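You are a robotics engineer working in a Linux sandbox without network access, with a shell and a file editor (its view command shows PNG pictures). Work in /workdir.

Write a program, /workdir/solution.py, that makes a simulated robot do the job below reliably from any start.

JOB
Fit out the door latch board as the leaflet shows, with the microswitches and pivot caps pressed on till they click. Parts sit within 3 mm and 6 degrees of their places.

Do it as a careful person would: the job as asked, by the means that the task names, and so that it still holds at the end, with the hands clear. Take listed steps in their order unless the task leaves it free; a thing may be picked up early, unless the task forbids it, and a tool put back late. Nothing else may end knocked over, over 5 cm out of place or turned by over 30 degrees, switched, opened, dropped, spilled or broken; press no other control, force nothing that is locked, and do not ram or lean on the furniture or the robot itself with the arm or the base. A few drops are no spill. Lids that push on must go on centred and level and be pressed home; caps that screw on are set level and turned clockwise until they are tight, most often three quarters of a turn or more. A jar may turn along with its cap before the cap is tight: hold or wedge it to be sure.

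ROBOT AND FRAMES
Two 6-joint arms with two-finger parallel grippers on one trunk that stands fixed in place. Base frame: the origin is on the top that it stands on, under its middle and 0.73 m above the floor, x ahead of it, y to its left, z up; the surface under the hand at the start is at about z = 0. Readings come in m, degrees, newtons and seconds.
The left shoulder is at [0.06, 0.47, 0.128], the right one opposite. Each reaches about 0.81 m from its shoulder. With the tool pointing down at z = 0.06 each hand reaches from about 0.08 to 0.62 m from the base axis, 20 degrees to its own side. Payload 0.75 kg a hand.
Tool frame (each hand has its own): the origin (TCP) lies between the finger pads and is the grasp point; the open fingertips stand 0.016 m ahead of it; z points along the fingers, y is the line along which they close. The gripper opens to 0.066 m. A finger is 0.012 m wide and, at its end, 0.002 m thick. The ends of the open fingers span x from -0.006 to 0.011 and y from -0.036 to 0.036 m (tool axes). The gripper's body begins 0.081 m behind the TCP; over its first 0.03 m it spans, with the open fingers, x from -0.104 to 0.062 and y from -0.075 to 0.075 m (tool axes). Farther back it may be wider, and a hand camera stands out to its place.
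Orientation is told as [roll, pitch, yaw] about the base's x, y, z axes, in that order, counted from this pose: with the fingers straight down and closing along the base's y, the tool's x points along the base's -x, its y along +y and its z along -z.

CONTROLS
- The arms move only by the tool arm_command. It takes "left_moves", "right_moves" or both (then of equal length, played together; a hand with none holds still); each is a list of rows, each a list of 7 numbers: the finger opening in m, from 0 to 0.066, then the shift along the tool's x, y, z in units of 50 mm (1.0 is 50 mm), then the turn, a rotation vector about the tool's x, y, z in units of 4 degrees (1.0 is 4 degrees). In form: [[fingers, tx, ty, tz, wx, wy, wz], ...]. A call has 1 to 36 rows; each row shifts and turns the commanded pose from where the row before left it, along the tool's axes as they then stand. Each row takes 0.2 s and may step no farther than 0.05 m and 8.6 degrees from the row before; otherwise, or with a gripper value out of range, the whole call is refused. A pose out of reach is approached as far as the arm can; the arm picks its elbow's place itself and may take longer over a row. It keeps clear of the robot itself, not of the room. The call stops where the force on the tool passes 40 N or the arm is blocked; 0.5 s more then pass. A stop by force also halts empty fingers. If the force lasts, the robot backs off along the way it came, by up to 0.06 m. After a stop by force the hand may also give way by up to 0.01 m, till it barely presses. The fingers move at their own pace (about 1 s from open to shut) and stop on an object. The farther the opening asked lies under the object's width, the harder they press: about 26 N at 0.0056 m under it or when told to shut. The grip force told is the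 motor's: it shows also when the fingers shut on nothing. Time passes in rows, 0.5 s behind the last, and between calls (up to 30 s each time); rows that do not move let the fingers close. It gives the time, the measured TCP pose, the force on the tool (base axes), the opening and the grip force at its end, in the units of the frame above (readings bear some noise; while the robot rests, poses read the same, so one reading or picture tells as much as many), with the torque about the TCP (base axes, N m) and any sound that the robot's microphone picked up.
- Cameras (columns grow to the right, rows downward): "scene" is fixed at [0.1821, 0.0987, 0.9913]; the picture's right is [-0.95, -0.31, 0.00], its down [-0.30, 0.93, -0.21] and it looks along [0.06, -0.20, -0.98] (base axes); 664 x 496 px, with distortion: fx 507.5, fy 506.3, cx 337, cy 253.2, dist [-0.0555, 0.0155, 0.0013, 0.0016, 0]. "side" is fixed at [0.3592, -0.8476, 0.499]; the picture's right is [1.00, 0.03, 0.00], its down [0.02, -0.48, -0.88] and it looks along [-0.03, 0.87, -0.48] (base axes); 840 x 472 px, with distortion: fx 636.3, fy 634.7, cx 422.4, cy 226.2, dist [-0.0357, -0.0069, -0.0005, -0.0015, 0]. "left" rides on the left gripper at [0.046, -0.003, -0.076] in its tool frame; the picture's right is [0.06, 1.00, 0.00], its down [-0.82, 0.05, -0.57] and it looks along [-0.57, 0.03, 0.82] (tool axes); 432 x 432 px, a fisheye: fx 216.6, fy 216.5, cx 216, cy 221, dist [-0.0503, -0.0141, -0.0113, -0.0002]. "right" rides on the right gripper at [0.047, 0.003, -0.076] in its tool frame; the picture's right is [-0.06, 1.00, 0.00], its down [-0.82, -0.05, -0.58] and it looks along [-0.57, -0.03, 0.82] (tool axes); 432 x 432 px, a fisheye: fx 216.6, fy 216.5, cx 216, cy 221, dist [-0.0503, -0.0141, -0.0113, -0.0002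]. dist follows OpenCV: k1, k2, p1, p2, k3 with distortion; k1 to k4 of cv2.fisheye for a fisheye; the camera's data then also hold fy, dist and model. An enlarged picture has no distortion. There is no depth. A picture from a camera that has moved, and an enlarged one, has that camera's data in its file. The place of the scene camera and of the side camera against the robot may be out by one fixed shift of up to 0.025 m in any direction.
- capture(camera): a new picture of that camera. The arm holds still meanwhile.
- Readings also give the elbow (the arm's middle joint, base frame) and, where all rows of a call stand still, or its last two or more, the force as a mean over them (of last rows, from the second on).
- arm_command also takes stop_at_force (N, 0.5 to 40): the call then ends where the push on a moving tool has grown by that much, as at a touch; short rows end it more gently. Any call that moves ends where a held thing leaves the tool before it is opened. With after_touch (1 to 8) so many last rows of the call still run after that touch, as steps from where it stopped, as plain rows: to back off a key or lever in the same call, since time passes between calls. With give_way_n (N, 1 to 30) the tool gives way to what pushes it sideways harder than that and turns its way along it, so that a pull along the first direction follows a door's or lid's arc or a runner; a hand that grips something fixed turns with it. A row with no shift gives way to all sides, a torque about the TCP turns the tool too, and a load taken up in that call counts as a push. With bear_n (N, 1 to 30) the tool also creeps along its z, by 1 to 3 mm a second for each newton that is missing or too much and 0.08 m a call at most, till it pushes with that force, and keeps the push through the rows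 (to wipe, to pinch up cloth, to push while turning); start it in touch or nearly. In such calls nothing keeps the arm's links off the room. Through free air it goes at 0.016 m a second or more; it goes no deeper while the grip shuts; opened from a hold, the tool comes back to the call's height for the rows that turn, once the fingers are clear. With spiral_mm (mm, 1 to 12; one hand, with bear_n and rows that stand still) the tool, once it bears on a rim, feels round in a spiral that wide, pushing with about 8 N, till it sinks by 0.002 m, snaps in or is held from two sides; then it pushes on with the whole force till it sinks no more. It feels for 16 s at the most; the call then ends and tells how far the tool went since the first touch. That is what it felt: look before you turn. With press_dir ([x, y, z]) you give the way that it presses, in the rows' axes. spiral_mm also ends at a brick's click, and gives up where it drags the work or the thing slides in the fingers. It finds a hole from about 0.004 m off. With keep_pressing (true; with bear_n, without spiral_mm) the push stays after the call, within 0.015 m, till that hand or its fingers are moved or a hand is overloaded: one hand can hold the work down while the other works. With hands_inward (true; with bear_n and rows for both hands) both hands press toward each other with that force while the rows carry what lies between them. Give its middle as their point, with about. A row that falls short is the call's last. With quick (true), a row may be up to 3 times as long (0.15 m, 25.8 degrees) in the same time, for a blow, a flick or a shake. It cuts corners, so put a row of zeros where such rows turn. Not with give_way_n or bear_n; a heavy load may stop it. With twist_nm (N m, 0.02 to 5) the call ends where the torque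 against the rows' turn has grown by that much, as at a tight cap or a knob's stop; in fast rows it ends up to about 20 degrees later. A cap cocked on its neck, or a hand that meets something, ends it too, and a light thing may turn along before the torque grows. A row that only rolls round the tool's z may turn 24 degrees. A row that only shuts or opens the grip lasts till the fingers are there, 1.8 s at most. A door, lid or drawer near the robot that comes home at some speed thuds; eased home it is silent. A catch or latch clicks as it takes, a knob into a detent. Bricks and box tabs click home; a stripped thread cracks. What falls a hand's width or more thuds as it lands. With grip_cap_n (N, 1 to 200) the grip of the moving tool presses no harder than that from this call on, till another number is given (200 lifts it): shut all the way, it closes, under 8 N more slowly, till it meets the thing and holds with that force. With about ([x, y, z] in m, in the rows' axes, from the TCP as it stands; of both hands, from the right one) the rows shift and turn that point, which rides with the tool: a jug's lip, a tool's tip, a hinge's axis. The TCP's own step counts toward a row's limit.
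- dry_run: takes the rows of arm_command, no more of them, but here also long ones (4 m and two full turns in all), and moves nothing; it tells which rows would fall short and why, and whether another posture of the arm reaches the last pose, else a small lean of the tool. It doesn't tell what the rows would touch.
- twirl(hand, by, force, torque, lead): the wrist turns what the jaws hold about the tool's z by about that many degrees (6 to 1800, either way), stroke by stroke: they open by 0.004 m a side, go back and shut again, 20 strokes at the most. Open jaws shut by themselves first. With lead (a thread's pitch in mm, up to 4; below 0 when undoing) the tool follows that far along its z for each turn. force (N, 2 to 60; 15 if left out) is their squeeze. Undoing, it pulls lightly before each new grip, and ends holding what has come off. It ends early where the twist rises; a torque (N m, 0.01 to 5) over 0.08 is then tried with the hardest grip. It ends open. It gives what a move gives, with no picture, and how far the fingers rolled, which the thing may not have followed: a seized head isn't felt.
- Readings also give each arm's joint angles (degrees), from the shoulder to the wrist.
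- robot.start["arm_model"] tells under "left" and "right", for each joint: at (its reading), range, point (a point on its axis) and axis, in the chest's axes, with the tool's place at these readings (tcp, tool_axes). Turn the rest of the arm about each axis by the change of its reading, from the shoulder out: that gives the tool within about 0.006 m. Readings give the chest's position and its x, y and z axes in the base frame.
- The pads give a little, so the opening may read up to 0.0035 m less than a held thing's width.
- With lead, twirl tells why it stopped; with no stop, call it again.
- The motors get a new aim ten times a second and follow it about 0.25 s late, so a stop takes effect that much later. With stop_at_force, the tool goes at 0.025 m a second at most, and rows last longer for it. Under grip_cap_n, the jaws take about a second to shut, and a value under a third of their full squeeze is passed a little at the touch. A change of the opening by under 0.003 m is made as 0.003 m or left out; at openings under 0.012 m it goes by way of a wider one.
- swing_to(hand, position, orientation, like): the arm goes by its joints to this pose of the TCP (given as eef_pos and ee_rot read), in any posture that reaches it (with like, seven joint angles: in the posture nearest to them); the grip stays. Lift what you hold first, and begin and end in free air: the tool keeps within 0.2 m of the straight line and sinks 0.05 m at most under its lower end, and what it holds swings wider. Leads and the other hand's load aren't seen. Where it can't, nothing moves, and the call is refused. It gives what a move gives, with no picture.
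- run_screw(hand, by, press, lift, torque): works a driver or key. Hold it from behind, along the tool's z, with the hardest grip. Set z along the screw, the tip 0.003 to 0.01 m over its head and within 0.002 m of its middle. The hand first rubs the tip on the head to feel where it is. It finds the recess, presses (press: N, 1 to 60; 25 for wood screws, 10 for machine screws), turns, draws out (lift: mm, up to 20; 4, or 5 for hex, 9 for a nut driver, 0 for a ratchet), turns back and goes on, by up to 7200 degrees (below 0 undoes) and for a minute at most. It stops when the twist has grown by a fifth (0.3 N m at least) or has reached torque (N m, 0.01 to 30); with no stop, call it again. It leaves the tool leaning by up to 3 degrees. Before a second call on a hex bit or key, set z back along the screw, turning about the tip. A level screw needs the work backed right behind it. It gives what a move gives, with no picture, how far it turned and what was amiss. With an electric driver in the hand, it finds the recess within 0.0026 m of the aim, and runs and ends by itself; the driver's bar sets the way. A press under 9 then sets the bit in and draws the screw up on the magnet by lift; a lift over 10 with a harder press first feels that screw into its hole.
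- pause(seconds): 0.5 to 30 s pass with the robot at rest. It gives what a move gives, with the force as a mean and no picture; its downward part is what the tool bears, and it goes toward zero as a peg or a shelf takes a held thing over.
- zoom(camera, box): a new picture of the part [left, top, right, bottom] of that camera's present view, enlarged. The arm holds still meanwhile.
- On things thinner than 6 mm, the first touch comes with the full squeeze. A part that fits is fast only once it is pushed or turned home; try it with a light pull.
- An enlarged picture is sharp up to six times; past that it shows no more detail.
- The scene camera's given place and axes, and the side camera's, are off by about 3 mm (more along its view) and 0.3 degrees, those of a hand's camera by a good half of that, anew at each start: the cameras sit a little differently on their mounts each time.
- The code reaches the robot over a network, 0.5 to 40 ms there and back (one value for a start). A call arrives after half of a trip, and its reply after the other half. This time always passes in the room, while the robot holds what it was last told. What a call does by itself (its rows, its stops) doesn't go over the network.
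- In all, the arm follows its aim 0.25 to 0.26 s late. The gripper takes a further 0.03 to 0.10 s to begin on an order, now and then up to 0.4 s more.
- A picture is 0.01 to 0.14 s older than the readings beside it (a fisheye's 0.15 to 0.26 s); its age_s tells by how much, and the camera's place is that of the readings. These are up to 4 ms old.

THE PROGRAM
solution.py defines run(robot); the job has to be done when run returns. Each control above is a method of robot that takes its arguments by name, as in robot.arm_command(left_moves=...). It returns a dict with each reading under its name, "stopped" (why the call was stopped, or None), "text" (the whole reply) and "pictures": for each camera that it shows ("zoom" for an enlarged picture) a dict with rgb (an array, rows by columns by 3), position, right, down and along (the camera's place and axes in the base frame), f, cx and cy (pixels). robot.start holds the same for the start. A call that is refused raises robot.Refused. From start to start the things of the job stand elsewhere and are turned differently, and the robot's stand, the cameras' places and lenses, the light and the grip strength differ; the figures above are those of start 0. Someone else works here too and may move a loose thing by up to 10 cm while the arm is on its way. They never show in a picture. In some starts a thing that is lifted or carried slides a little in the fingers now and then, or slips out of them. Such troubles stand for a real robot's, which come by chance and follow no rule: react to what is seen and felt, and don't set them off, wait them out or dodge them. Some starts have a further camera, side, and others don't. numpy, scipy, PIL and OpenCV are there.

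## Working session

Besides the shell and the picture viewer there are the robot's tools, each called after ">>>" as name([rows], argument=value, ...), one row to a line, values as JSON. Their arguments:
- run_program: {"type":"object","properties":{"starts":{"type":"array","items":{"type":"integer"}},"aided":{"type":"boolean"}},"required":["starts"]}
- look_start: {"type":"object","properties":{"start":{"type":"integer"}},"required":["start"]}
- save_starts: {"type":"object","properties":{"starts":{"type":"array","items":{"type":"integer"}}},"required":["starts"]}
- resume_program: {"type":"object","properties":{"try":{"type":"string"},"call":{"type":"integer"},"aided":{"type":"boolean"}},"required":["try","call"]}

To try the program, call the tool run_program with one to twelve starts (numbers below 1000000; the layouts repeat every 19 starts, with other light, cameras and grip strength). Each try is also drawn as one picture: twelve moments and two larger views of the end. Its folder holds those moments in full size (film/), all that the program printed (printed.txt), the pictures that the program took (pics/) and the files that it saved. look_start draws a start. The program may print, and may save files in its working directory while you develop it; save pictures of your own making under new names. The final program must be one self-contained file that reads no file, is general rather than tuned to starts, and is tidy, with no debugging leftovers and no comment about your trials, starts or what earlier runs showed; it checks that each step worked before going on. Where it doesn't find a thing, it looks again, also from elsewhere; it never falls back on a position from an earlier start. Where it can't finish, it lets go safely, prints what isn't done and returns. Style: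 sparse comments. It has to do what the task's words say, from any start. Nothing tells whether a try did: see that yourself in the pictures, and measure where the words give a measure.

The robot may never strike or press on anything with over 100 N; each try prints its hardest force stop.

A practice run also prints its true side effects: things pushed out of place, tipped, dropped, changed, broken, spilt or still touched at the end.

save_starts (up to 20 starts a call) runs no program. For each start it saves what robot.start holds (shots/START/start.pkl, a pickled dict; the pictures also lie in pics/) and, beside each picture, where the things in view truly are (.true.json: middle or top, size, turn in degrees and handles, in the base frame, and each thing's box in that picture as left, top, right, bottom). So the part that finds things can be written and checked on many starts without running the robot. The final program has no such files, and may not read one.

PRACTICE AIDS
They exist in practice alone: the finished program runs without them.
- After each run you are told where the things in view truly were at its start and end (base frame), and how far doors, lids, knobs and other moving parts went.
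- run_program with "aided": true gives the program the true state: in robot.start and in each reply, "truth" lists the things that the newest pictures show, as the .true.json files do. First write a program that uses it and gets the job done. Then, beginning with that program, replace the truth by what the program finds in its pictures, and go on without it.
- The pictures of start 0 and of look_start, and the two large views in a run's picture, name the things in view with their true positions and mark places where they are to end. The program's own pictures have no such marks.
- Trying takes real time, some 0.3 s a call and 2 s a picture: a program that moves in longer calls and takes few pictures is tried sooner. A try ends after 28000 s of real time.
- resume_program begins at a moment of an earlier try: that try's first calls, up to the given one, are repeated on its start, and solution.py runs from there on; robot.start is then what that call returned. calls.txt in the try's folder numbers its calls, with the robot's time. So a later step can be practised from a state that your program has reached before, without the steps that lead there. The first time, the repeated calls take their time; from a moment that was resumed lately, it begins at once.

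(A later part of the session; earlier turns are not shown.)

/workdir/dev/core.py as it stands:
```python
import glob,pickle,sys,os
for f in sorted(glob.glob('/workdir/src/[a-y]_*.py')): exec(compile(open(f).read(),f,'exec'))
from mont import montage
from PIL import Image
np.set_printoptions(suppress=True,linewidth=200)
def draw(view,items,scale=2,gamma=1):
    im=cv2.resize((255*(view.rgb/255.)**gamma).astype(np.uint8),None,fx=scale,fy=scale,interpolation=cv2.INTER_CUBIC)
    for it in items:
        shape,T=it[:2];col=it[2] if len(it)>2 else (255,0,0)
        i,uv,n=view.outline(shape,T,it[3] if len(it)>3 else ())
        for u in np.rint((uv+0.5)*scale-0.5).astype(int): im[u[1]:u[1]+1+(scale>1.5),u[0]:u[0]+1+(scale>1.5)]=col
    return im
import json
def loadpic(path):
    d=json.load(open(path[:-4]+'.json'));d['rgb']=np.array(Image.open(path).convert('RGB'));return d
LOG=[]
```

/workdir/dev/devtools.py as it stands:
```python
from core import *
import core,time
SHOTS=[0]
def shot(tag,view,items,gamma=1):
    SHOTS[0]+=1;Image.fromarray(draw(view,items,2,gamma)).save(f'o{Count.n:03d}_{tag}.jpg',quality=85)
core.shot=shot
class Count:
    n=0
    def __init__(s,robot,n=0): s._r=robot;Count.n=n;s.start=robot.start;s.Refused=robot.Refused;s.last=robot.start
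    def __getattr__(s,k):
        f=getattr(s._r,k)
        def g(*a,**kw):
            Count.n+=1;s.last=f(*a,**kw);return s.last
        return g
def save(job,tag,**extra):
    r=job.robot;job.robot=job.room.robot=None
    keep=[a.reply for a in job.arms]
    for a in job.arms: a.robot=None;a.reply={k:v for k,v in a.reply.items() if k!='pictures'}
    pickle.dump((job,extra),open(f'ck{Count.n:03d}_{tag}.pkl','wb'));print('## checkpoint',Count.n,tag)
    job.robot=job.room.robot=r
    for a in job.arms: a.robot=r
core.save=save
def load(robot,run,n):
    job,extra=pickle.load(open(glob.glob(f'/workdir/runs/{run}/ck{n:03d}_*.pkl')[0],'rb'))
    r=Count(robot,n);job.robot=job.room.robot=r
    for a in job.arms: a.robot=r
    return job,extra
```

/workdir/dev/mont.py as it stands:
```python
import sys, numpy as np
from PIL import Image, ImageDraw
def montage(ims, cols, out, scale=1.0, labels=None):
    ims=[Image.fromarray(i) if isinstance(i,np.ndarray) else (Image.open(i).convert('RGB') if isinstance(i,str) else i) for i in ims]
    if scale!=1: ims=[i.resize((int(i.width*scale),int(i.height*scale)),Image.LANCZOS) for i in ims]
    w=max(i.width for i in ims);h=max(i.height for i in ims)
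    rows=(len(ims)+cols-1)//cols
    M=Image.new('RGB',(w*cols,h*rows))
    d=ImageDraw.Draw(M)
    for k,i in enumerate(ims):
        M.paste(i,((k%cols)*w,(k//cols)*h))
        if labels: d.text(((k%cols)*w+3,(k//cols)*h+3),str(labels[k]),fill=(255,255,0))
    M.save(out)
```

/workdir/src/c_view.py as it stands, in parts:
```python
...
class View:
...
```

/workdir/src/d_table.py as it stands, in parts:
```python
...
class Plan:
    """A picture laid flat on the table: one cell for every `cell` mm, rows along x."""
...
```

```bash
cd /workdir && cat src/d_table.py src/e_arm.py src/f_parts.py src/g_room.py
```

```text
# ---------------------------------------------------------------- the table seen from above

def against_mat(rgb, seen):
    """Log hue (red and blue over green) and log brightness, both counted from the green mat's."""
    tone = np.log(rgb + 6)
    hue = np.dstack([tone[..., 0] - tone[..., 1], tone[..., 2] - tone[..., 1]])
    light = tone.mean(2)
    green = seen & (hue.mean(2) < -0.1) & (hue.max(2) < 0.03)
    if green.sum() < 20:
        green = np.ones_like(green)
    return hue - np.median(hue[green], axis=0), light - np.median(light[green])


def mat_view(view):
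    """The view with nothing in it but the mat's borders."""
    hue, _ = against_mat(view.image, ~view.blocked)
    plain = copy.copy(view)
    plain.image = cv2.GaussianBlur(60 + 100 * (hue.mean(2) > 0.11).astype(np.float32), (0, 0), 1.0)
    plain.image = np.dstack([plain.image] * 3)
    return plain


class Plan:
    """A picture laid flat on the table: one cell for every `cell` mm, rows along x."""

    def __init__(self, view, T, area, cell, z=7.0):
        self.origin, self.cell = np.array([area[0], area[2]], float), cell
        x, y = np.meshgrid(np.arange(area[0], area[1], cell), np.arange(area[2], area[3], cell), indexing='ij')
        X = apply(inv(T), np.c_[x.ravel(), y.ravel(), np.full(x.size, z)])
        uv = view.project(X)
        self.seen = (view.clear(uv, 1) & (X[:, 2] > 0.3 * norm(X, axis=1))).reshape(x.shape)
        self.rgb = view.sample(uv.reshape(x.shape + (2,)))
        self.hue, self.light = against_mat(self.rgb, self.seen)
        self.mat = self.seen & (norm(self.hue, axis=2) < 0.13) & (self.light > -0.75) & (self.light < 0.4)

    def place(self, cells):
        return self.origin + self.cell * np.asarray(cells, float)

    def covered(self, T, hx, hy):
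        """The cells under a rectangle posed at T."""
        X = np.abs((self.place(np.dstack(np.indices(self.seen.shape))) - T[:2, 3]) @ T[:2, :2])
        return (X[..., 0] < hx) & (X[..., 1] < hy)


def board_guess(plan):
    """Where a bright slab of the board's size lies in the bare mat."""
    white = (~plan.mat & plan.seen & (plan.light > 0.25)).astype(np.float32)
    mat = plan.mat.astype(np.float32)
    n = int(175 / plan.cell)
    x, y = np.mgrid[-n:n + 1, -n:n + 1] * plan.cell
    best = (-1, None)
    for yaw in range(-180, 0, 3):
        c, s = np.cos(np.radians(yaw)), np.sin(np.radians(yaw))
        u, v = np.abs(c * x + s * y), np.abs(c * y - s * x)
        masks = ((u < 118) & (v < 37), (u < 140) & (v < 50), (u < 160) & (v < 70) & ((u > 146) | (v > 56)))
        score = sum(cv2.filter2D(layer, -1, (m / m.sum()).astype(np.float32), borderType=cv2.BORDER_CONSTANT)
                    for layer, m in zip((white, plan.seen - mat, mat), masks))
        if score.max() > best[0]:
            best = (score.max(), flat(*plan.place(np.unravel_index(score.argmax(), score.shape)), 0, yaw))
    return best


# ---------------------------------------------------------------- arms

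class Setback(Exception):
    """A step didn't work out."""


def zoom(robot, camera, lens, X, half):
    """An enlarged view round a point given in the camera's frame."""
    half = np.array([half, half * lens.h / lens.w])
    middle = np.clip(lens.project(X)[0], half, (lens.w, lens.h) - half)
    corners = [int(round(v)) for v in np.r_[middle - half, middle + half]]
    return View(robot.zoom(camera=camera, box=corners)['pictures']['zoom'])


class Arm:
    """One arm. q holds its joint readings, aim the joints it is told, trim what the readings are out by."""

    JOINTS = [0, 1, 3, 4, 5, 6]
    TRIM_SPREAD = np.array([15, 15, 2, 1.3, 1.2, 1, 3, 2, 2, 1, 1, 1, 0.3, 0.3, 0.3])

    def __init__(self, robot, side):
        self.robot, self.side = robot, side
        model, chest = robot.start['arm_model'][side], robot.start['chest position']
        self.zero, self.limits = (np.array(model[key])[self.JOINTS] for key in ('at', 'range'))
        self.axes = unit(np.array(model['axis'])[self.JOINTS])
        self.pivots = 1000 * (np.array(model['point'])[self.JOINTS] + chest)
        self.flange = pose(1000 * np.add(model['tcp'], chest),
                           Rotation.from_matrix(np.array(model['tool_axes']).T).as_matrix())
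        self.trim, self.load, self.clicked = np.zeros(15), None, False
        self.read(robot.start)
        self.aim, self.opening = self.q.copy(), 66.0
        self.lens = View(robot.start['pictures'][side])
        self.mount = inv(self.hand()) @ self.lens.T
        self.rest = flat(self.pivots[0, 0] + 140, 0.915 * self.pivots[0, 1], 235)

    def tool(self, q):
        """The tool's pose as it would read, and its Jacobian (per degree)."""
        T, axes, pivots = np.eye(4), [], []
        for R, axis, pivot in zip(rot(self.axes * (q - self.zero)[:, None]), self.axes, self.pivots):
            axes.append(T[:3, :3] @ axis)
            pivots.append(apply(T, pivot))
            T = T @ pose(pivot - R @ pivot, R)
        T = T @ self.flange
        return T, np.vstack([np.radians(np.cross(axes, T[:3, 3] - pivots)).T, np.transpose(axes)])

    def hand(self, q=None, trim=None):
        q, trim = self.q if q is None else q, self.trim if trim is None else trim
        return pose(trim[:3]) @ self.tool(q + trim[3:9])[0] @ FINGERTIPS @ nudge(trim[9:])

    def eye(self):
        return self.hand() @ self.mount

    def solve(self, H, near=None):
        """Joint readings that put the hand at H, or None."""
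        goal = pose(-self.trim[:3]) @ H @ inv(FINGERTIPS @ nudge(self.trim[9:]))
        q = np.array([45.0, 20, 80, 0, 80, 0]) if near is None else near + self.trim[3:9]
        for _ in range(40):
            T, J = self.tool(q)
            error = offset(T, goal)
            if np.abs(error).max() < 1e-3:
                q = wrap(q - self.trim[3:9])
                inside = (q > self.limits[:, 0] + 2).all() and (q < self.limits[:, 1] - 2).all()
                return q if inside and q[2] > 15 else None
            step = np.linalg.solve(J.T @ J + 1e-4 * np.eye(6), J.T @ error)
            q = q + step * min(1, 20 / np.abs(step[:5]).max())
        return None

    def within_reach(self, H):
        """H, drawn in toward the shoulder as far as needed."""
        inward = unit((self.pivots[0] - H[:3, 3]) * (1, 1, 0))
        for by in range(0, 60, 3):
            q = self.solve(pose(by * inward) @ H)
            if q is not None and q[2] > 22:
                return pose(by * inward) @ H
        raise Setback('out of reach')

    def read(self, reply):
        reading = {key[len(self.side) + 1:]: value for key, value in reply.items() if key.startswith(self.side + '_')}
        R = Rotation.from_euler('xyz', reading['ee_rot'], degrees=True).as_matrix() @ FINGERTIPS[:3, :3]
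        q = np.array(reading['joint angles'])[self.JOINTS]
        T, J = self.tool(q)
        weight = np.array([10, 10, 10, 25, 25, 25])
        error = offset(T, pose(1000 * np.array(reading['eef_pos']), R))
        self.q = q + np.linalg.lstsq(np.vstack([J * weight[:, None], 30 * np.eye(6)]),
                                     np.r_[error * weight, np.zeros(6)], rcond=None)[0]
        self.gap, self.force = 1000 * reading['finger_gap'], np.array(reading['ft_force'])
        self.reply = reply
        self.clicked |= any(line.startswith('heard') and ('snap' in line or 'click' in line) for line in reply['text'].splitlines())
        if 'heard' in reply['text']: print('   ', remarks(reply), reply['t'])  #DEV
        return reply

    def play(self, path, opening=None, **options):
        """Runs through joint aims, a row each. Tells whether it got to the end."""
        self.opening = self.opening if opening is None else opening
        for first in range(0, len(path), 36):
            aims = path[first:first + 36]
            poses = [self.tool(q)[0] for q in [self.aim] + aims]
            rows = [[self.opening / 1000] + (twist(inv(A) @ B) / (50, 50, 50, 4, 4, 4)).tolist()
                    for A, B in zip(poses, poses[1:])]
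            reply = self.read(self.robot.arm_command(**{self.side + '_moves': rows}, **options))
            if reply['stopped'] or 'out of reach' in reply['text']:
                print('   stop:', reply['stopped'], '|', remarks(reply), reply['t'])  #DEV
                self.aim = self.q.copy()
                return False
            self.aim = aims[-1]
            LOG.append((self.side, self.aim, self.q, self.force, reply[self.side + '_ft_torque'], reply['t']))  #DEV
        return True

    def grip(self, opening):
        self.play([self.aim] * 3, opening)

    def wait(self, seconds):
        return self.read(self.robot.pause(seconds=seconds))

    def line(self, A, B, qa, pace):
        """Joint steps along a straight line from A to B, or None."""
        qb = self.solve(B)
        if qb is None:
            return None
        turn = (qb - qa) @ self.tool(qa)[1][5]
        turn += wrap(yaw_of(B) - yaw_of(A) - turn)
        lean = twist(inv(flat(0, 0, 0, turn) @ A) @ B)[3:]
        n = int(np.ceil(max(norm(B[:3, 3] - A[:3, 3]) / pace, (abs(turn) + norm(lean)) / 7, 1)))
        path = [qa]
        for t in np.arange(1, n + 1) / n:
            q = self.solve(pose((1 - t) * A[:3, 3] + t * B[:3, 3], rot([0, 0, t * turn]) @ A[:3, :3] @ rot(t * lean)), path[-1])
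            if q is None or np.abs(q - path[-1]).max() > 60:
                return None
            path.append(q)
        return path[1:]

    def move(self, H, opening=None, pace=25):
        """Tells the hand straight to H; it comes to rest some mm off."""
        path = self.line(self.hand(self.aim), H, self.aim, pace)
        if path is None:
            raise Setback('out of reach')
        if not self.play(path + path[-1:], opening):
            raise Setback('the arm was stopped')

    def shift(self, H, pace=8, opening=None):
        """Moves the aim by as much as the hand is short of H."""
        path = self.line(self.hand(), H, self.q, pace)
        if path is None:
            raise Setback('out of reach')
        if not self.play([q + self.aim - self.q for q in path + path[-1:]], opening):
            raise Setback('the arm was stopped')

    def settle(self, H, across=1.5, height=1.5, angle=1.0, tries=6):
        """Works the soft joints up to H."""
        for _ in range(tries):
            miss = offset(self.hand(), H)
            if norm(miss[:2]) < across and abs(miss[2]) < height and np.abs(miss[3:]).max() < angle:
                return True
            self.shift(H)
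        return False

    def relax(self):
        """Takes the push off what the hand touches."""
        q = self.solve(raised(self.hand(), 2), self.q)
        q = self.q if q is None else q
        self.play([self.aim + t * (q - self.aim) for t in (0.34, 0.67, 1)])

    def anchor(self):
        """Tells the arm its present aim outright, since stops leave it uncertain."""
        T = self.tool(self.aim)[0]
        angles = Rotation.from_matrix(T[:3, :3] @ FINGERTIPS[:3, :3]).as_euler('xyz', degrees=True)
        self.read(self.robot.swing_to(hand=self.side, position=(T[:3, 3] / 1000).tolist(), orientation=angles.tolist(),
                                      like=np.insert(self.q, 2, 0).tolist()))

    def look(self, X=None, half=None):
        """A picture, whole or enlarged round a point of the hand's frame, with the fingers blocked out."""
        if X is None:
            view = View(self.robot.capture(camera=self.side)['pictures'][self.side])
        else:
            view = zoom(self.robot, self.side, self.lens, apply(inv(self.mount), X), half)
        view.block(jaws(self.gap), inv(self.mount), 3 if X is None else 5)
        return view

    def find_fingers(self):
        """Places the camera against the open fingertips."""
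        views = [self.look(), self.look((0, 0, 8), 95)]
        shape, told = Shape(both_sides(finger(self.gap, 35)), spacing=0.7), inv(self.mount)
        spread = (5, 5, 5, 0.15, 0.15, 0.15)
        for view in views:
            view.blocked[:] = False
        fit = max((fit_shape(shape, views[:1], pose(d) @ told, spread, (14, 10, 7, 5, 3), prior=told)
                   for d in itertools.product((-3.5, 0, 3.5), (-3.5, 0, 3.5), (-6, 0, 6))), key=lambda fit: fit.quality)
        fit = fit_shape(shape, views, fit.T, spread, (5, 3, 2), prior=told)
        print('   fingers', round(fit.quality, 2), twist(inv(told) @ fit.T).round(1))  #DEV
        if fit.quality > 0.48:
            self.mount = inv(fit.T)
        return fit.quality > 0.48

    def learn(self, board, sightings):
        """Fits the trim to joint readings, each with the board's fit in the camera. Gives how badly each agrees."""
        poses, scales = [], []
        for _, fit in sightings:
            H, *near = (board @ inv(self.mount @ fit.T @ nudge(d)) for d in np.vstack([np.zeros(6), 0.01 * np.eye(6)]))
            J = np.array([offset(H, other) for other in near]).T / 0.01
            doubt = 4 * J @ np.linalg.inv(fit.information + 1e-3 * np.eye(6)) @ J.T + np.diag([0.35] * 3 + [0.12] * 3) ** 2
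            poses.append(H)
            scales.append(np.linalg.inv(np.linalg.cholesky(doubt)))

        def misses(trim):
            return np.array([S @ offset(self.hand(q, trim), H) for (q, _), H, S in zip(sightings, poses, scales)])

        self.trim = np.zeros(15)
        for tolerance in (1e3, 30, 10, 4, 2, 2, 2):
            now = misses(self.trim)
            weight = np.repeat(1 / np.sqrt(1 + (now ** 2).mean(1) / tolerance ** 2), 6)
            J = np.array([(misses(self.trim + d) - now).ravel() for d in 1e-3 * np.eye(15)]).T / 1e-3
            self.trim = self.trim - np.linalg.lstsq(np.vstack([J * weight[:, None], np.diag(1 / self.TRIM_SPREAD)]),
                                                    np.r_[now.ravel() * weight, self.trim / self.TRIM_SPREAD], rcond=None)[0]
        return np.sqrt((misses(self.trim) ** 2).mean(1))


# ---------------------------------------------------------------- parts

HUES = {'grey': (0.2, 0.15), 'red': (0.9, 0.05), 'blue': (0.05, 0.5), 'orange': (0.76, -0.36),
        'yellow': (0.32, -0.7), 'mat': (0, 0)}


class Part:
    """goal is its pose on the board, place its pose in the room, grip the fingertips' point on it."""

    def __init__(self, name, colour, shape, goal):
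        self.name, self.colour, self.shape, self.goal = name, colour, shape, goal
        self.place, self.fitted = None, False
        if shape is SWITCH:
            self.width, self.grip, self.height, self.entry = 18, (4, 0, 4), 11, PIN_TOP - PAD
            self.face = box(-6, 6, -6, 6, 11, 11)
        elif shape is CAP:
            self.width, self.grip, self.height, self.entry = 15, (0, 0, 4.5), 12, POST_TOP - PLATE - HUB
            self.face = box(-3, 3, -3, 3, 12, 12)
        else:
            self.width, self.grip, self.height, self.entry = 15, (0, 0, 5), HUB, POST_TOP - PLATE
            self.face = np.vstack([box(-22, -14, -1, 1, 7, 7), ring(0, 0, HUB, 5.2, 6)])
        self.turns = range(0, 360, 30) if shape is CAP else (0, 180)
        self.opening, self.clicks = self.width + 14, shape in (SWITCH, CAP)

    def hold(self, turn, lean=(0, 0, 0)):
        """The hand's pose in the part's frame, with the open fingertips clear of the table."""
        H = pose(self.grip, rot(lean)) @ flat(0, 0, 0, turn) @ pose((-PAD_MIDDLE, 0, 0))
        return raised(H, max(1.5 - apply(H, finger_ends(self.opening))[:, 2].min(), 0))

    def looks_right(self, view, T):
        uv = view.project(apply(T, self.face))
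        if not view.clear(uv).any():
            return False
        hue, _ = against_mat(view.image, ~view.blocked)
        hue = np.median(view.sample(uv[view.clear(uv)], hue), axis=0)
        return min(HUES, key=lambda name: norm(hue - HUES[name])) == self.colour


def parts_in_order():
    parts = [Part(f'{colour} microswitch', colour, SWITCH, seat) for colour, seat in SEATS.items()]
    parts += [Part(f'{colour} latch lever', colour, shape, flat(*post, PLATE))
              for colour, shape, post in zip(('orange', 'yellow'), (ORANGE, YELLOW), POSTS)]
    return parts + [Part(f'{which} pivot cap', 'grey', CAP, flat(*post, PLATE + HUB))
                    for which, post in zip(('first', 'second'), POSTS)]


def blobs(plan, part, board):
    """Middles of the patches that have the part's colour and about its size, likeliest first."""
    nearest = np.argmin([norm(plan.hue - hue, axis=2) for hue in HUES.values()], axis=0)
    mask = plan.seen & (nearest == list(HUES).index(part.colour))
    if part.colour == 'grey':
        dark = plan.seen & (plan.light < -0.55) & (norm(plan.hue, axis=2) < 0.45)
        mask = (mask & (plan.light < 0.45)) | (dark & (part.shape is CAP))
        mask &= ~plan.covered(board, 141, 53)
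    k = 2 * int(2.6 / plan.cell) + 1
    mask = cv2.morphologyEx(mask.astype(np.uint8), cv2.MORPH_CLOSE, np.ones((3, 3), np.uint8))
    mask = cv2.morphologyEx(mask, cv2.MORPH_OPEN, np.ones((k, k), np.uint8))
    _, _, stats, middles = cv2.connectedComponentsWithStats(mask)
    size = np.abs(np.log(stats[1:, 4] * plan.cell ** 2 / (220 if part.shape is CAP else 600)))
    return [plan.place(middles[i + 1, ::-1]) for i in np.argsort(size) if size[i] < 1.4]


def fit_lying(part, view, eye, guess, span, any_way=False, slack=1.0):
    """Fits a part that lies flat, near a guess, in a view from the camera pose eye."""
    centre = pose(part.shape.centre * (1, 1, 0))
    turns = [0] if part.shape is CAP else range(0, 360, 8) if any_way else (-6, 0, 6, 174, 180, 186)
    starts = [inv(eye) @ guess @ centre @ flat(0, 0, 0, turn) @ inv(centre) for turn in turns]
    fits = []
    for _, T in search_shape(part.shape, view, starts, span * view.f[0] / norm(starts[0][:3, 3]), keep=4):
        ray = eye[:3, :3] @ T[:3, 3]
        level = inv(eye) @ flat(*(eye[:3, 3] + ray * (guess[2, 3] - eye[2, 3]) / ray[2]), yaw_of(eye @ T))
        spread = (8, 8, 1.5 * slack, 0.15 * slack, 0.15 * slack, 0.01 if part.shape is CAP else 8)
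        fits.append(fit_shape(part.shape, [view], level, spread, (10, 7, 5, 3, 2)))
    return max(fits, key=lambda fit: fit.quality, default=Fit(starts[0]))


# ---------------------------------------------------------------- the room, from the scene camera

class Room:
    """The board, the parts and what stands in the way. The table is at z = 0."""

    AREA = (-40, 760, -620, 620)

    def __init__(self, robot):
        self.robot, self.parts = robot, parts_in_order()
        self.lens = View(robot.start['pictures']['scene'])
        self.eye, self.board, self.plan, self.tall = self.lens.T, None, None, None

    def look(self, X=None, half=None):
        if X is None:
            return View(self.robot.capture(camera='scene')['pictures']['scene'])
        return zoom(self.robot, 'scene', self.lens, apply(inv(self.eye), X), half)

    def find_board(self):
        whole = self.look()
        _, guess = board_guess(Plan(whole, self.eye, (0, 640, -480, 480), 4, 15))
        scale = self.lens.f[0] / norm(guess[:3, 3] - self.eye[:3, 3])
        views = [self.look(apply(guess, (x, 0, 15)), half * scale) for x, half in ((0, 220), (-70, 115), (70, 115))]
        border, T = mat_view(views[0]), inv(self.eye) @ guess
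        T = search_shape(BOARD_TOP, border, spun(T, BOARD.centre, (-2, 0, 2)), 40)[0][1]
        T = fit_shape(BOARD_TOP, [border], T, (20, 20, 20, 0.3, 0.3, 2), (20, 12, 8, 5)).T
        fit = max((fit_shape(BOARD, views, T @ flat(0, 0, 0, turn), (20, 20, 20, 0.3, 0.3, 2)) for turn in (0, 180)),
                  key=lambda fit: fit.quality)
        print('board', round(fit.quality, 2), twist(self.eye @ fit.T).round(1))  #DEV
        if fit.quality < 0.55:
            return False
        board = self.eye @ fit.T
        self.eye = pose((0, 0, -board[2, 3])) @ self.eye
        self.board = flat(*board[:2, 3], 0, yaw_of(board))
        self.plan = Plan(whole, self.eye, self.AREA, 4, 0)
        self.map_tall(self.plan)
        return True

    def map_tall(self, plan):
        """Distances to the big things that stand at the far side, such as the leaflet."""
        taken = (~plan.mat & ~plan.covered(self.board, 150, 62)) & ((plan.light > 0.2) | (plan.hue.mean(2) > 0.1) | ~plan.seen)
        taken = cv2.morphologyEx(taken.astype(np.uint8), cv2.MORPH_OPEN, np.ones((11, 11), np.uint8))
        taken[:int((self.board[0, 3] + 60 - self.AREA[0]) / plan.cell)] = 0
        _, labels = cv2.connectedComponents(taken)
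        tall = np.isin(labels, [k for k in labels[-1] if k]).astype(np.uint8)
        self.tall = plan.cell * (cv2.distanceTransform(1 - tall, cv2.DIST_L2, 5) - cv2.distanceTransform(tall, cv2.DIST_L2, 5))

    def headroom(self, arm, H):
        """How far the hand's body is from the leaflet, which leans away, and from the robot's own posts."""
        body = apply(H, np.vstack([HOUSING, *both_sides(finger(arm.opening, 60))]))
        cells = np.rint((body[:, :2] - 0.45 * body[:, 2:] * (1, 0) - self.AREA[::2]) / 4).astype(int)
        leaflet = self.tall[tuple(np.clip(cells, 0, np.subtract(self.tall.shape, 1)).T)].min()
        body = body[:, :2] - arm.trim[:2]
        return min(leaflet, norm(body, axis=1).min() - 45, norm(body - arm.pivots[0, :2], axis=1).min() - 75)

    def elbow_room(self, X, but=None):
        """How far points are from the board and from the loose parts."""
        local = apply(inv(self.board), X)
        gaps = [norm(np.maximum(np.abs(local) - (139, 51, 14), 0), axis=1).min()]
        for part in self.parts:
            if part is not but and part.place is not None and not part.fitted:
                gaps.append(norm(X[:, None] - apply(part.place, part.shape.points[::12]), axis=2).min())
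        return min(gaps)

    def is_free(self, spot, radius, but):
        """Whether a disc of the table was bare mat at the last look, and no part has come to it since."""
        plan = self.plan
        cells = np.rint((ring(*spot, radius, 24)[:, :2] - plan.origin) / plan.cell).astype(int)
        patch = plan.mat[cells[:, 0].min():cells[:, 0].max(), cells[:, 1].min():cells[:, 1].max()]
        return patch.mean() > 0.9 and self.elbow_room(spot[None], but) > radius

    def find(self, part):
        """Looks the table over for a part."""
        plan = Plan(self.look(), self.eye, self.AREA, 1.5)
        known = [apply(p.place, p.shape.centre)[:2] for p in self.parts if p is not part and p.place is not None]
        spots = [spot for spot in blobs(plan, part, self.board) if all(norm(spot - k) > 12 for k in known)]
        spots.sort(key=lambda spot: norm(spot - self.board[:2, 3]) // 380)
        for spot in spots[:10]:
            view = self.look((*spot, 6), self.lens.w / 12)
            guess = flat(*spot) @ pose(-part.shape.centre * (1, 1, 0))
            fit = fit_lying(part, view, self.eye, guess, 14, any_way=True, slack=2)
            place = self.eye @ fit.T
            if fit.quality > (0.7 if part.shape is CAP else 0.55) and part.looks_right(view, fit.T):
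                if all(norm(apply(place, part.shape.centre)[:2] - k) > 12 for k in known):
                    part.place = flat(*place[:2, 3], 0, yaw_of(place))
                    return True
        part.place = None
        return False
```

```bash
cd /workdir && cat src/h_job.py
```

```text
# ---------------------------------------------------------------- the job

SAFE = 62.0


def remarks(reply):
    """What a reply says besides its readings."""
    plain = ('t:', 'left_', 'right_', 'chest ', 'left joints', 'right joints')
    return ' '.join(line for line in reply['text'].splitlines() if not line.startswith(plain))


def fit_board(views, T, slack, others=()):
    """Fits the board in a whole view of the hand's camera and an enlarged one."""
    spread = slack * np.array([2, 2, 2, 0.6, 0.6, 0.6])
    rough = fit_shape(BOARD, views[:1], T, spread, (8, 6, 4, 3), others)
    return fit_shape(BOARD, views, rough.T, spread, (5, 3, 2), others, T)


class Job:
    def __init__(self, robot):
        self.robot, self.room = robot, Room(robot)
        self.arms = [Arm(robot, side) for side in ('left', 'right')]

    # ------------------------------------------------------------ getting about

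    def strain(self, arm, H):
        """0 for an easy pose, more near the arm's limits or an obstacle, inf where it can't be."""
        worst = 0.0
        for T in (H, at_height(H, max(H[2, 3], SAFE) + 8)):
            q = arm.solve(T)
            if q is None or q[2] < 24:
                return np.inf
            worst = max(worst, max(42 - q[2], 0) ** 2 / 30 + max(abs(q[5]) - 150, 0) ** 2 / 100)
        room = self.room.headroom(arm, H)
        return worst + max(25 - room, 0) ** 2 / 100 if room > -8 else np.inf

    def travel(self, arm, H, opening=None):
        """Up, across and down to H, going round by the arm's own side where the straight way is tight."""
        if arm.hand()[2, 3] < SAFE - 12:
            self.rise(arm, SAFE - 6 - arm.hand()[2, 3])
        start = arm.within_reach(at_height(arm.hand(), max(arm.hand()[2, 3], SAFE + 8)))
        end = at_height(H, max(H[2, 3], SAFE + 8))
        need = min(15, self.room.headroom(arm, start) - 3, self.room.headroom(arm, end) - 3)
        routes = [[end]]
        for x, y in itertools.product((270, 330, 210), (0.35, 0.15, 0.55)):
            via = np.array([x, y * arm.pivots[0, 1], (start[2, 3] + end[2, 3]) / 2])
            routes += [[flat(*via, yaw_of(start)), flat(*via, yaw_of(end)), end]]
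            routes += [[flat(*via, yaw_of(T)), end] for T in (start, end)]
        for route in routes:
            path = [arm.solve(start)]
            for A, B in zip([start] + route, route):
                leg = arm.line(A, B, path[-1], 25)
                if leg is None or min(self.room.headroom(arm, arm.hand(q)) for q in leg) < need:
                    break
                path += leg
            else:
                if not arm.play(path + path[-1:], opening):
                    raise Setback('the arm was stopped on its way')
                if H[2, 3] < arm.hand()[2, 3] - 6:
                    arm.shift(H, 12)
                return
        raise Setback('no free way')

    def park(self, arm):
        if norm(arm.hand(arm.aim)[:3, 3] - arm.rest[:3, 3]) > 40:
            self.travel(arm, arm.rest, opening=66)

    # ------------------------------------------------------------ the board, from the hand

    def fitted_parts(self, board):
        return [(p.shape, board @ p.goal, 1.0) for p in self.room.parts if p.fitted]

    def calibrate(self, arm):
        """Learns how far the arm's readings are out, from views of the board."""
        board, records, sightings = self.room.board, [], []
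        side = np.sign(apply(inv(board), arm.pivots[0])[0])
        for x, y, z, wrist in ((50, -25, 120, 0), (80, 0, 95, 60), (30, -10, 80, 120), (90, 10, 75, -50), (40, 0, 80, -100),
                               (70, -20, 150, 20)):
            centre = apply(board, (side * x, y, z))
            outward = np.degrees(np.arctan2(*(centre - arm.pivots[0])[1::-1]))
            choices = [flat(*(centre + t * unit((arm.pivots[0] - centre) * (1, 1, 0))), outward + wrist) for t in (0, 25, 50, 75)]
            self.travel(arm, min(choices, key=lambda H: self.strain(arm, H)), opening=66)
            arm.wait(0.5)
            if not records and not arm.find_fingers():
                continue
            views = [arm.look(), arm.look(apply(inv(arm.hand()), centre * (1, 1, 0) + (0, 0, PLATE)), 95)]
            told = inv(arm.eye()) @ board
            reaches = (25, 15, 10, 6, 4) if records else (70, 50, 35, 20, 12, 8, 5)
            rough = fit_shape(BOARD_TOP, [mat_view(views[0])], told, (20, 20, 20, 4, 4, 4), reaches).T
            fit = max((fit_board(views, T, 3) for T in (told, rough)), key=lambda fit: fit.quality)
            print('   cal', round(fit.quality, 2), offset(arm.eye(), board @ inv(fit.T)).round(1))  #DEV
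            if fit.quality > 0.6:
                records.append(views)
                sightings.append((arm.q, fit))
                arm.learn(board, sightings)
        sightings = [(q, fit_board(views, inv(arm.hand(q) @ arm.mount) @ board, 1)) for (q, _), views in zip(sightings, records)]
        sightings = [(q, fit) for q, fit in sightings if fit.quality > 0.6]
        misses = arm.learn(board, sightings) if sightings else []
        print('   trim', arm.trim.round(1), np.round(misses, 1), np.round([fit.quality for _, fit in sightings], 2))  #DEV
        return np.less(misses, 2.5).sum() >= 4

    def sight_board(self, arm, X, held=()):
        """The board's pose as the arm reckons it just now; X is the point of the hand's frame that matters."""
        views = [arm.look(), arm.look(X, 100)]
        T = inv(arm.eye()) @ self.room.board
        fit = fit_board(views, T, 1, self.fitted_parts(T) + list(held))
        print('   board', round(fit.quality, 2), offset(arm.hand(), self.room.board @ inv(fit.T) @ inv(arm.mount)).round(2))  #DEV
        shot('board', views[1], [(BOARD, fit.T, (255, 0, 0), self.fitted_parts(T) + list(held))] + [(s, P, (0, 0, 255)) for s, P, _ in held])  #DEV
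        if fit.quality < 0.5:
            raise Setback('the board is not made out')
        return arm.eye() @ fit.T

    def sight_held(self, arm, part, held):
        """The pose of the part in the hand, in which it may have slid."""
        grip, half = pose(part.grip), min(85, 2 * part.shape.radius + 15)
        near = [(0, 0, yaw) for yaw in (-4, 0, 4)]
        far = list(itertools.product([0], range(-36, 37, 12), range(-36, 37, 6)))
        for turns, span, half in ((near, 40, half), (far, 70, half + 25)):
            view = arm.look(apply(held, part.shape.centre), half)
            starts = [inv(arm.mount) @ held @ grip @ pose(R=rot(turn)) @ inv(grip) for turn in turns]
            starts = [inv(arm.mount) @ held] + [T for _, T in search_shape(part.shape, view, starts, span, keep=5)]
            spread = (3, 3, 3, 2, 4, 0.01 if part.shape is CAP else 5)
            fit = max((fit_shape(part.shape, [view], T, spread, (10, 7, 5, 3, 2)) for T in starts), key=lambda fit: fit.quality)
            print('   held', round(fit.quality, 2), offset(held, arm.mount @ fit.T).round(1), 'gap', round(arm.gap, 1))  #DEV
            shot('held', view, [(part.shape, fit.T)], 0.7)  #DEV
            if fit.quality > (0.65 if turns is near else 0.5):
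                return arm.mount @ fit.T
        raise Setback(f'the {part.name} is not made out in the hand')

    # ------------------------------------------------------------ picking up

    def sight_lying(self, arm, part, span, any_way=False):
        """Updates a part's place from the hand's camera."""
        centre = apply(inv(arm.hand()) @ part.place, part.shape.centre)
        half = np.clip(230 * (part.shape.radius + span + 4) / norm(centre - arm.mount[:3, 3]), 40, 130)
        view = arm.look(centre, half)
        fit = fit_lying(part, view, arm.eye(), at_height(part.place, 0), span, any_way)
        place = arm.eye() @ fit.T
        print('   lying', round(fit.quality, 2), offset(part.place, place).round(1))  #DEV
        shot('lying', view, [(part.shape, fit.T)])  #DEV
        if fit.quality < 0.58 or not part.looks_right(view, fit.T):
            return False
        part.place = flat(*place[:3, 3], yaw_of(place))
        return True

    def pick(self, arm, part, hold):
        """Takes a part with the hand at hold, in the part's frame. Gives its pose in the hand."""
        def above(z):
            return raised(part.place @ hold, z)

        self.travel(arm, above(45), opening=part.opening)
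        arm.wait(0.5)
        if not self.sight_lying(arm, part, 15):
            raise Setback(f'the {part.name} is not where it was')
        arm.shift(above(24))
        arm.settle(above(20), 2, 4, 1.5, 3)
        if not self.sight_lying(arm, part, 5):
            raise Setback(f'the {part.name} is not where it was')
        self.lower(arm, above(0))
        print('   at grip', offset(arm.hand(), above(0)).round(1), arm.force)  #DEV
        arm.grip(0)
        print('   gap', arm.gap, remarks(arm.reply))  #DEV
        held = inv(arm.hand()) @ part.place
        held[:3, 3] -= (0, apply(held, part.grip)[1], 0)
        if abs(arm.gap + 1.3 - part.width) > 2:
            raise Setback(f'the fingers missed the {part.name}')
        arm.load = part
        self.rise(arm, 16)
        return self.sight_held(arm, part, held)

    def lower(self, arm, H, across=1.5):
        """Comes down to H in short steps that keep the hand over it."""
        for _ in range(16):
            miss = offset(arm.hand(), H)
            if miss[2] > -1 and (norm(miss[:2]) < across or arm.load):
                return
            arm.shift(raised(H, -miss[2] - min(-miss[2], 6)))
        if norm(offset(arm.hand(), H)[:3]) > 3:
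            raise Setback('the hand does not get down to its place')

    def rise(self, arm, by):
        """Goes straight up, in spite of the joints' play."""
        H = raised(arm.hand(), by)
        for _ in range(10):
            short = H[2, 3] - arm.hand()[2, 3]
            if short < 3:
                return
            arm.shift(arm.within_reach(raised(H, min(short, 10) - short)))
        raise Setback('the hand does not come up')

    def let_go(self, arm, opening, by):
        for _ in range(2):
            arm.relax()
        arm.load = None
        arm.grip(opening)
        self.rise(arm, by)

    def set_down(self, arm, part, held):
        """Lays the part where a hand can take it well for its seat."""
        spot = self.relay_spot(arm, part, held)
        self.travel(arm, raised(spot @ inv(held), 22))
        arm.wait(0.5)
        held = self.sight_held(arm, part, held)
        self.lower(arm, spot @ inv(held))
        self.touch(arm, spot @ inv(held))
        place = arm.hand() @ held
        part.place = flat(*place[:2, 3], 0, yaw_of(place))
        self.let_go(arm, part.opening + 6, 22)

    def touch(self, arm, H):
        free = np.clip(arm.force[2], 0, 5)
        for _ in range(4):
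            if arm.force[2] > free + 2 or arm.hand()[2, 3] < H[2, 3] - 2.5:
                return
            arm.shift(raised(arm.hand(), -2))

    # ------------------------------------------------------------ fitting

    def thread(self, arm, part, H):
        """Feels the part onto its pins or post; H is the hand's pose with the part home."""
        free, touches = 0.0, 0
        log = ''  #DEV
        for _ in range(30):
            miss = offset(arm.hand(), H)
            over, push = -miss[2] - part.entry, arm.force[2] - free
            log += '(%.1f %.1f %.1f F%.0f)' % (*twist(inv(H) @ arm.hand())[:2], over, arm.force[2])  #DEV
            if over < -2.5 or touches > 12:
                break
            if over > 4:
                free, sink = np.clip(arm.force[2], free, 6), min(over - 3, 4)
            elif over > 1.2 and norm(miss[:2]) > 0.9 and push < 2:
                sink = 0.8
            else:
                sink, touches = np.clip(3.2 - push, -1, 2), touches + 1
            arm.shift(at_height(H, arm.hand()[2, 3] - sink))
        print('   thread', log)  #DEV
        return over < -2.5

    def press(self, arm, H, most):
        """Pushes straight down to H and on, till a click, a force of most or the fingers' sliding."""
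        log = ''  #DEV
        for _ in range(30):
            miss = offset(arm.hand(), H)
            log += '(%.1f F%.0f)' % (-miss[2], arm.force[2])  #DEV
            if arm.clicked or norm(arm.force) > 37 or arm.force[2] > most or miss[2] > 3.5:
                break
            step = np.r_[0.08 * arm.force[:2], -np.clip((most - arm.force[2]) / 2, 1.5, 3.5)]
            arm.shift(pose(arm.hand()[:3, 3] + step, rot(miss[3:] / 2) @ arm.hand()[:3, :3]))
        print('   press', log, arm.clicked, arm.force)  #DEV
        return arm.hand()[2, 3] - H[2, 3]

    def insert(self, arm, part, held):
        self.travel(arm, raised(self.room.board @ part.goal @ inv(held), part.entry + 16))
        for _ in range(4):
            arm.wait(0.5)
            held = self.sight_held(arm, part, held)
            board = self.sight_board(arm, (0, 0, -18), [(part.shape, inv(arm.mount) @ held, 1.0)])
            H = board @ part.goal @ inv(held)
            save(self, 'hover', arm=self.arms.index(arm), part=self.room.parts.index(part), held=held, B=board)  #DEV
            arm.clicked = False
            if self.thread(arm, part, H):
                short = self.press(arm, H, 33 if part.clicks else 10)
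                if arm.clicked or short < 2:
                    break
                arm.relax()
            self.rise(arm, H[2, 3] + part.entry + 12 - arm.hand()[2, 3])
        else:
            raise Setback(f'the {part.name} does not go on')
        part.clicked = arm.clicked
        self.let_go(arm, part.opening, 24)
        part.place = self.room.board @ part.goal

    def check(self, arm, part):
        """How far the part sits from its place on the board."""
        arm.wait(0.5)
        T = inv(arm.eye()) @ self.room.board @ part.goal
        centre = apply(arm.mount @ T, part.shape.centre)
        T = inv(arm.eye()) @ self.sight_board(arm, centre, [(part.shape, T, 1.0)]) @ part.goal
        view = arm.look(centre, np.clip(230 * (part.shape.radius + 6) / norm(apply(T, part.shape.centre)), 40, 100))
        spread = (1, 1, 2, 2, 2, 0.01 if part.shape is CAP else 3)
        fit = fit_shape(part.shape, [view], T, spread, (10, 7, 5, 3, 2), self.fitted_parts(T @ inv(part.goal)))
        print('   check', round(fit.quality, 2), twist(inv(T) @ fit.T).round(1))  #DEV
        shot('check', view, [(part.shape, fit.T)], 0.7)  #DEV
        return twist(inv(T) @ fit.T) if fit.quality > 0.5 else None

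    # ------------------------------------------------------------ planning

    def pick_cost(self, arm, part, place, hold):
        H = place @ hold
        room = self.room.elbow_room(apply(H, finger_ends(part.opening)), part)
        return self.strain(arm, H) + max(8 - room, 0) ** 2 / 8

    def seat_holds(self, part):
        """Every arm and upright hold that can bring the part to its seat, with its cost."""
        costs = [(self.strain(arm, self.room.board @ part.goal @ part.hold(turn)), arm, part.hold(turn))
                 for arm in self.arms for turn in part.turns]
        return sorted((c for c in costs if np.isfinite(c[0])), key=lambda c: c[0])

    def plan(self, part):
        """The cheapest way to take the part: cost, arm, hold, and whether it can go straight to its seat."""
        ways = [(cost + self.pick_cost(arm, part, part.place, hold), arm, hold, True) for cost, arm, hold in self.seat_holds(part)]
        for angle in (0, 6, 12, 18, 24):
            if min(way[0] for way in ways) < 4 + angle / 6:
                break
            for arm, turn, heading in itertools.product(self.arms, part.turns, range(0, 360, 45) if angle else [0]):
                if norm((part.place[:3, 3] - arm.pivots[0])[:2]) < 720:
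                    hold = part.hold(turn, rot([0, 0, heading]) @ (angle, 0, 0))
                    cost = 4 + angle / 6 + max(abs(hold[2, 1]) - 0.1, 0) * 8
                    ways.append((cost + self.pick_cost(arm, part, part.place, hold), arm, hold, False))
        return min(ways, key=lambda way: way[0])

    def relay_spot(self, arm, part, held):
        """A free place for the part in this hand, from which a hand can take it to its seat."""
        holds, best = self.seat_holds(part), (np.inf, None)
        takers = [taker for cost, taker, _ in holds if cost <= holds[0][0] + 1]
        spots = [np.array([x, y, 0.0]) for x in range(140, 500, 20) for y in range(-300, 301, 20)]

        def awkward(spot):
            reach = [abs(norm((spot - a.pivots[0])[:2]) - 420) for a in (arm, *takers)]
            return max(reach[0], min(reach[1:])) + norm(spot - self.room.board[:3, 3]) / 4

        spots = [spot for spot in spots if self.room.is_free(spot, part.shape.radius + 18, part)]
        for spot in sorted(spots, key=awkward)[:25]:
            for yaw in yaw_of(arm.hand() @ held) + np.array([0, 30, -30, 60, -60, 90, -90, 120, -120, 150, -150, 180]):
                place = flat(*spot, yaw) @ pose(-part.shape.centre * (1, 1, 0))
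                cost = self.pick_cost(arm, part, place, inv(held))
                if cost < best[0]:
                    cost += min(c - holds[0][0] + self.pick_cost(taker, part, place, hold) for c, taker, hold in holds)
                    best = min(best, (cost, place), key=lambda b: b[0])
                if best[0] < 0.3:
                    return best[1]
        if best[1] is None:
            raise Setback('no place to lay it down')
        return best[1]

    # ------------------------------------------------------------ the steps

    def use(self, arm):
        for other in self.arms:
            if other is not arm:
                self.park(other)

    def fit(self, part):
        for _ in range(8):
            arm = None
            try:
                if part.place is None:
                    self.use(None)
                    if not self.room.find(part):
                        print('LOST')
                        save(self, 'lost', part=self.room.parts.index(part))  #DEV
                        return False
                cost, arm, hold, direct = self.plan(part)
                print(part.name, twist(part.place).round()[[0, 1, 5]], arm.side, 'direct' if direct else 'relay', round(cost, 1), 'lean', round(tilt_of(hold)))  #DEV
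                if not np.isfinite(cost):
                    raise Setback(f'the {part.name} is out of reach')
                self.use(arm)
                held = self.pick(arm, part, hold)
                if not direct:
                    self.set_down(arm, part, held)
                    continue
                self.insert(arm, part, held)
                self.check(arm, part)
                part.fitted = True
                return True
            except Setback as trouble:
                print(f'{part.name}: {trouble}')
                save(self, 'setback', part=self.room.parts.index(part))  #DEV
                if arm is not None:
                    if arm.load and arm.gap > part.width - 5:
                        return False
                    arm.load = None
                    arm.grip(max(arm.opening, part.opening))
                    self.rise(arm, max(SAFE - arm.hand()[2, 3], 0))
                    arm.anchor()
                part.place = None
        return False

    def run(self):
        for arm in self.arms:
            arm.move(arm.rest)
        self.room.find_board()
        for part in self.room.parts:
            self.room.find(part)
        for arm in self.arms:
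            self.calibrate(arm)
            self.park(arm)
        save(self, 'cal')  #DEV
        for part in self.room.parts:
            if not self.fit(part):
                return
        self.use(None)
```

```bash
cd /workdir && ls runs | tail -30; ls shots | tr '\n' ' '; ls runs/017_start12 runs/017_start12/pics | head -80; cat runs/017_start12/printed.txt | head -60
```

```text
007_start3
007_start9
008_start0
008_start14
008_start3
009_start3
010_start14
011_start14
012_start14
013_start14
014_start14
015_start14
016_start0
016_start1
016_start2
016_start3
016_start4
016_start5
017_start0
017_start10
017_start11
017_start12
017_start13
017_start2
017_start4
017_start5
017_start6
017_start7
017_start8
017_start9
0 1 10 11 12 13 14 15 16 17 18 2 3 4 5 6 7 8 9 runs/017_start12:
calls.txt
ck086_cal.pkl
ck097_lost.pkl
end.txt
film
film.png
log.pkl
pics
printed.txt
solution.py

runs/017_start12/pics:
000_left.json
000_left.png
000_right.json
000_right.png
000_scene.json
000_scene.png
000_side.json
000_side.png
004_scene.json
004_scene.png
005_zoom.json
005_zoom.png
006_zoom.json
006_zoom.png
007_zoom.json
007_zoom.png
008_scene.json
008_scene.png
009_zoom.json
009_zoom.png
010_zoom.json
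010_zoom.png
011_zoom.json
011_zoom.png
012_zoom.json
012_zoom.png
013_zoom.json
013_zoom.png
014_zoom.json
014_zoom.png
015_zoom.json
015_zoom.png
016_zoom.json
016_zoom.png
017_zoom.json
017_zoom.png
018_zoom.json
018_zoom.png
019_scene.json
019_scene.png
020_zoom.json
020_zoom.png
021_scene.json
021_scene.png
022_zoom.json
022_zoom.png
023_scene.json
023_scene.png
024_zoom.json
024_zoom.png
025_scene.json
025_scene.png
026_zoom.json
026_zoom.png
027_scene.json
027_scene.png
028_zoom.json
028_zoom.png
029_zoom.json
029_zoom.png
030_zoom.json
030_zoom.png
031_scene.json
031_scene.png
032_zoom.json
032_zoom.png
033_zoom.json
board 0.93 [315.4  41.9   0.9  -0.1   0.1 -89.9]
   fingers 0.6 [-2.2 -1.   1.1 -0.  -0.1 -0. ]
   cal 0.69 [ 1.1 22.   1.3 -3.5  0.3 -1.1]
   cal 0.8 [ 0.8  1.2  0.3 -0.3  0.3 -0. ]
   cal 0.76 [ 1.7 -1.1  0.6  0.2  0.3  0.1]
   cal 0.77 [0.4 0.1 0.2 0.1 0.2 0. ]
   cal 0.73 [ 0.4  0.4 -0.1 -0.1  0.1  0.1]
   cal 0.78 [ 1.3 -0.7  0.1  0.2  0.2  0. ]
   trim [-0.  23.   0.1 -0.7 -0.7  0.5  2.4 -2.2 -2.2 -0.3  0.  -0.  -0.  -0.  -0.1] [0.4 0.4 0.3 0.3 0.3 0.4] [0.69 0.79 0.76 0.77 0.73 0.77]
   fingers 0.62 [ 1.7  0.7 -3.4  0.1 -0.   0. ]
   cal 0.85 [ 3.5 24.5  1.3 -0.6 -2.6  0.4]
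   cal 0.86 [ 1.2  0.4 -0.1 -0.   0.2 -0. ]
   cal 0.8 [ 0.7  0.4 -0.2 -0.1  0.3 -0.1]
   cal 0.86 [ 0.3  1.1 -0.2 -0.3  0.  -0. ]
   cal 0.86 [-0.1  0.2 -0.2 -0.1 -0.1 -0. ]
   cal 0.8 [ 0.2 -0.8 -0.5  0.2  0.   0. ]
   trim [ 6.9 23.5 -0.4  1.  -0.1 -0.2 -2.5  0.   0.6 -0.3  0.  -0.1 -0.1 -0.2 -0. ] [0.2 0.1 0.2 0.3 0.2 0.3] [0.85 0.86 0.8  0.86 0.86 0.8 ]
## checkpoint 86 cal
LOST
## checkpoint 97 lost
FITTED 0 
.............................................................................................................................................................................................................................................................................................................................................................................................................................................................................................................................................................................................................................................................................................................................................................................................................................................................................................................................................................................................................................................................................................................................................................................................................................................................................................................................................................................................................................................................................................................................................................................................................................................................................................................................................................................................................................................................................................................................................................................................................................................................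.......................................................................................................................
```

View /workdir/start0/pics/000_scene.png

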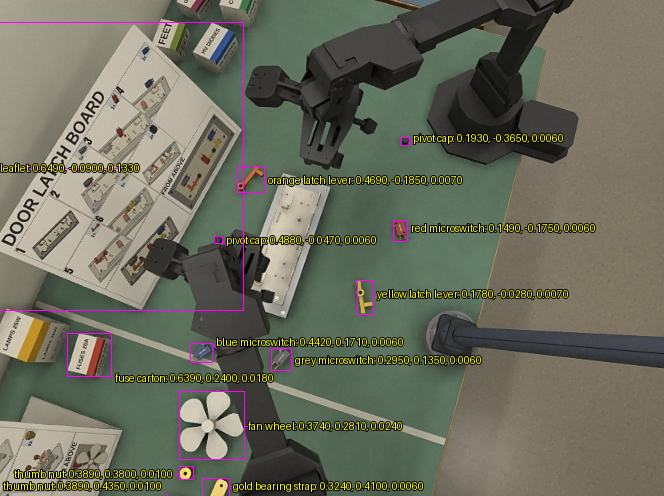

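```bash
cd /workdir && cat > dev/t22.py <<'EOF'
from core import *
from devtools import *
job,x=pickle.load(open('/workdir/runs/017_start12/ck097_lost.pkl','rb'))
room=job.room
v=View(loadpic('/workdir/runs/017_start12/pics/008_scene.png'))
plan=Plan(v,room.eye,room.AREA,1.5)
tr=json.load(open('/workdir/shots/12/pics/000_scene.true.json')) if os.path.exists('/workdir/shots/12/pics/000_scene.true.json') else None
print(os.listdir('/workdir/shots/12'),os.listdir('/workdir/shots/12/pics'))
nearest = np.argmin([norm(plan.hue - hue, axis=2) for hue in HUES.values()], axis=0)
a=plan.rgb.astype(np.uint8)
b=np.array([(128,128,128),(255,0,0),(0,0,255),(255,128,0),(255,255,0),(0,90,0)],np.uint8)[nearest]
b[(nearest==0)&(plan.light>=0.45)]=255
b[~plan.seen]=0
Image.fromarray(np.vstack([a,b])).save('/workdir/v/a.png')
print(tr)
EOF
cd dev && OMP_NUM_THREADS=1 python t22.py | cut -c1-1500
```

```text
['start.pkl', 'pics'] ['000_scene.png', '000_left.json', '000_left.png', '000_side.true.json', '000_scene.json', '000_scene.true.json', '000_right.true.json', '000_right.png', '000_left.true.json', '000_side.json', '000_right.json', '000_side.png']
{'time_s': 0.0, 'things': [{'name': 'orange latch lever', 'centre': [0.141, -0.077, 0.007], 'size': [0.062, 0.028, 0.014], 'yaw': -157.0, 'tilt': 0, 'foot_top_z': [0.0, 0.014], 'box': [277, 266, 302, 286]}, {'name': 'yellow latch lever', 'centre': [0.444, 0.066, 0.007], 'size': [0.065, 0.028, 0.014], 'yaw': 59.0, 'tilt': 0, 'foot_top_z': [0.0, 0.014], 'box': [407, 319, 434, 333]}, {'name': 'grey microswitch', 'centre': [0.152, 0.263, 0.006], 'size': [0.04, 0.021, 0.011], 'yaw': -98.0, 'tilt': 0, 'foot_top_z': [0.0, 0.011], 'box': [385, 178, 401, 192]}, {'name': 'red microswitch', 'centre': [0.38, 0.0, 0.006], 'size': [0.021, 0.04, 0.011], 'yaw':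 3.0, 'tilt': 0, 'foot_top_z': [0.0, 0.011], 'box': [372, 318, 388, 334]}, {'name': 'blue microswitch', 'centre': [0.42, -0.063, 0.006], 'size': [0.04, 0.021, 0.011], 'yaw': 36.0, 'tilt': 0, 'foot_top_z': [0.0, 0.011], 'box': [367, 351, 383, 361]}, {'name': 'pivot cap', 'centre': [0.206, 0.087, 0.006], 'size': [0.015, 0.015, 0.012], 'yaw': 99.0, 'tilt': 0, 'foot_top_z': [0.0, 0.012], 'box': [353, 246, 359, 252]}, {'name': 'pivot cap', 'centre': [0.47, -0.157, 0.006], 'size': [0.015, 0.015, 0.012], 'yaw': 165.0, 'tilt': 0, 'foot_top_z': [0.0, 0.012], 'box': [357, 399, 363, 406]}, {'name': 'leaflet', 'centre': [0.61, 0.024, 0.133], 'size': [0.42, 0.193, 0.265], 'yaw': -91.0, 'tilt': 0, 'foot_top_z': [0.0, 0.265], 'box': [364, 299, 606, 515]}, {'name': 'fan wheel', 'centre': [0.324, 0.381, 0.024], 'size': [0.117, 0.12, 0.048], 'yaw': -90.
```

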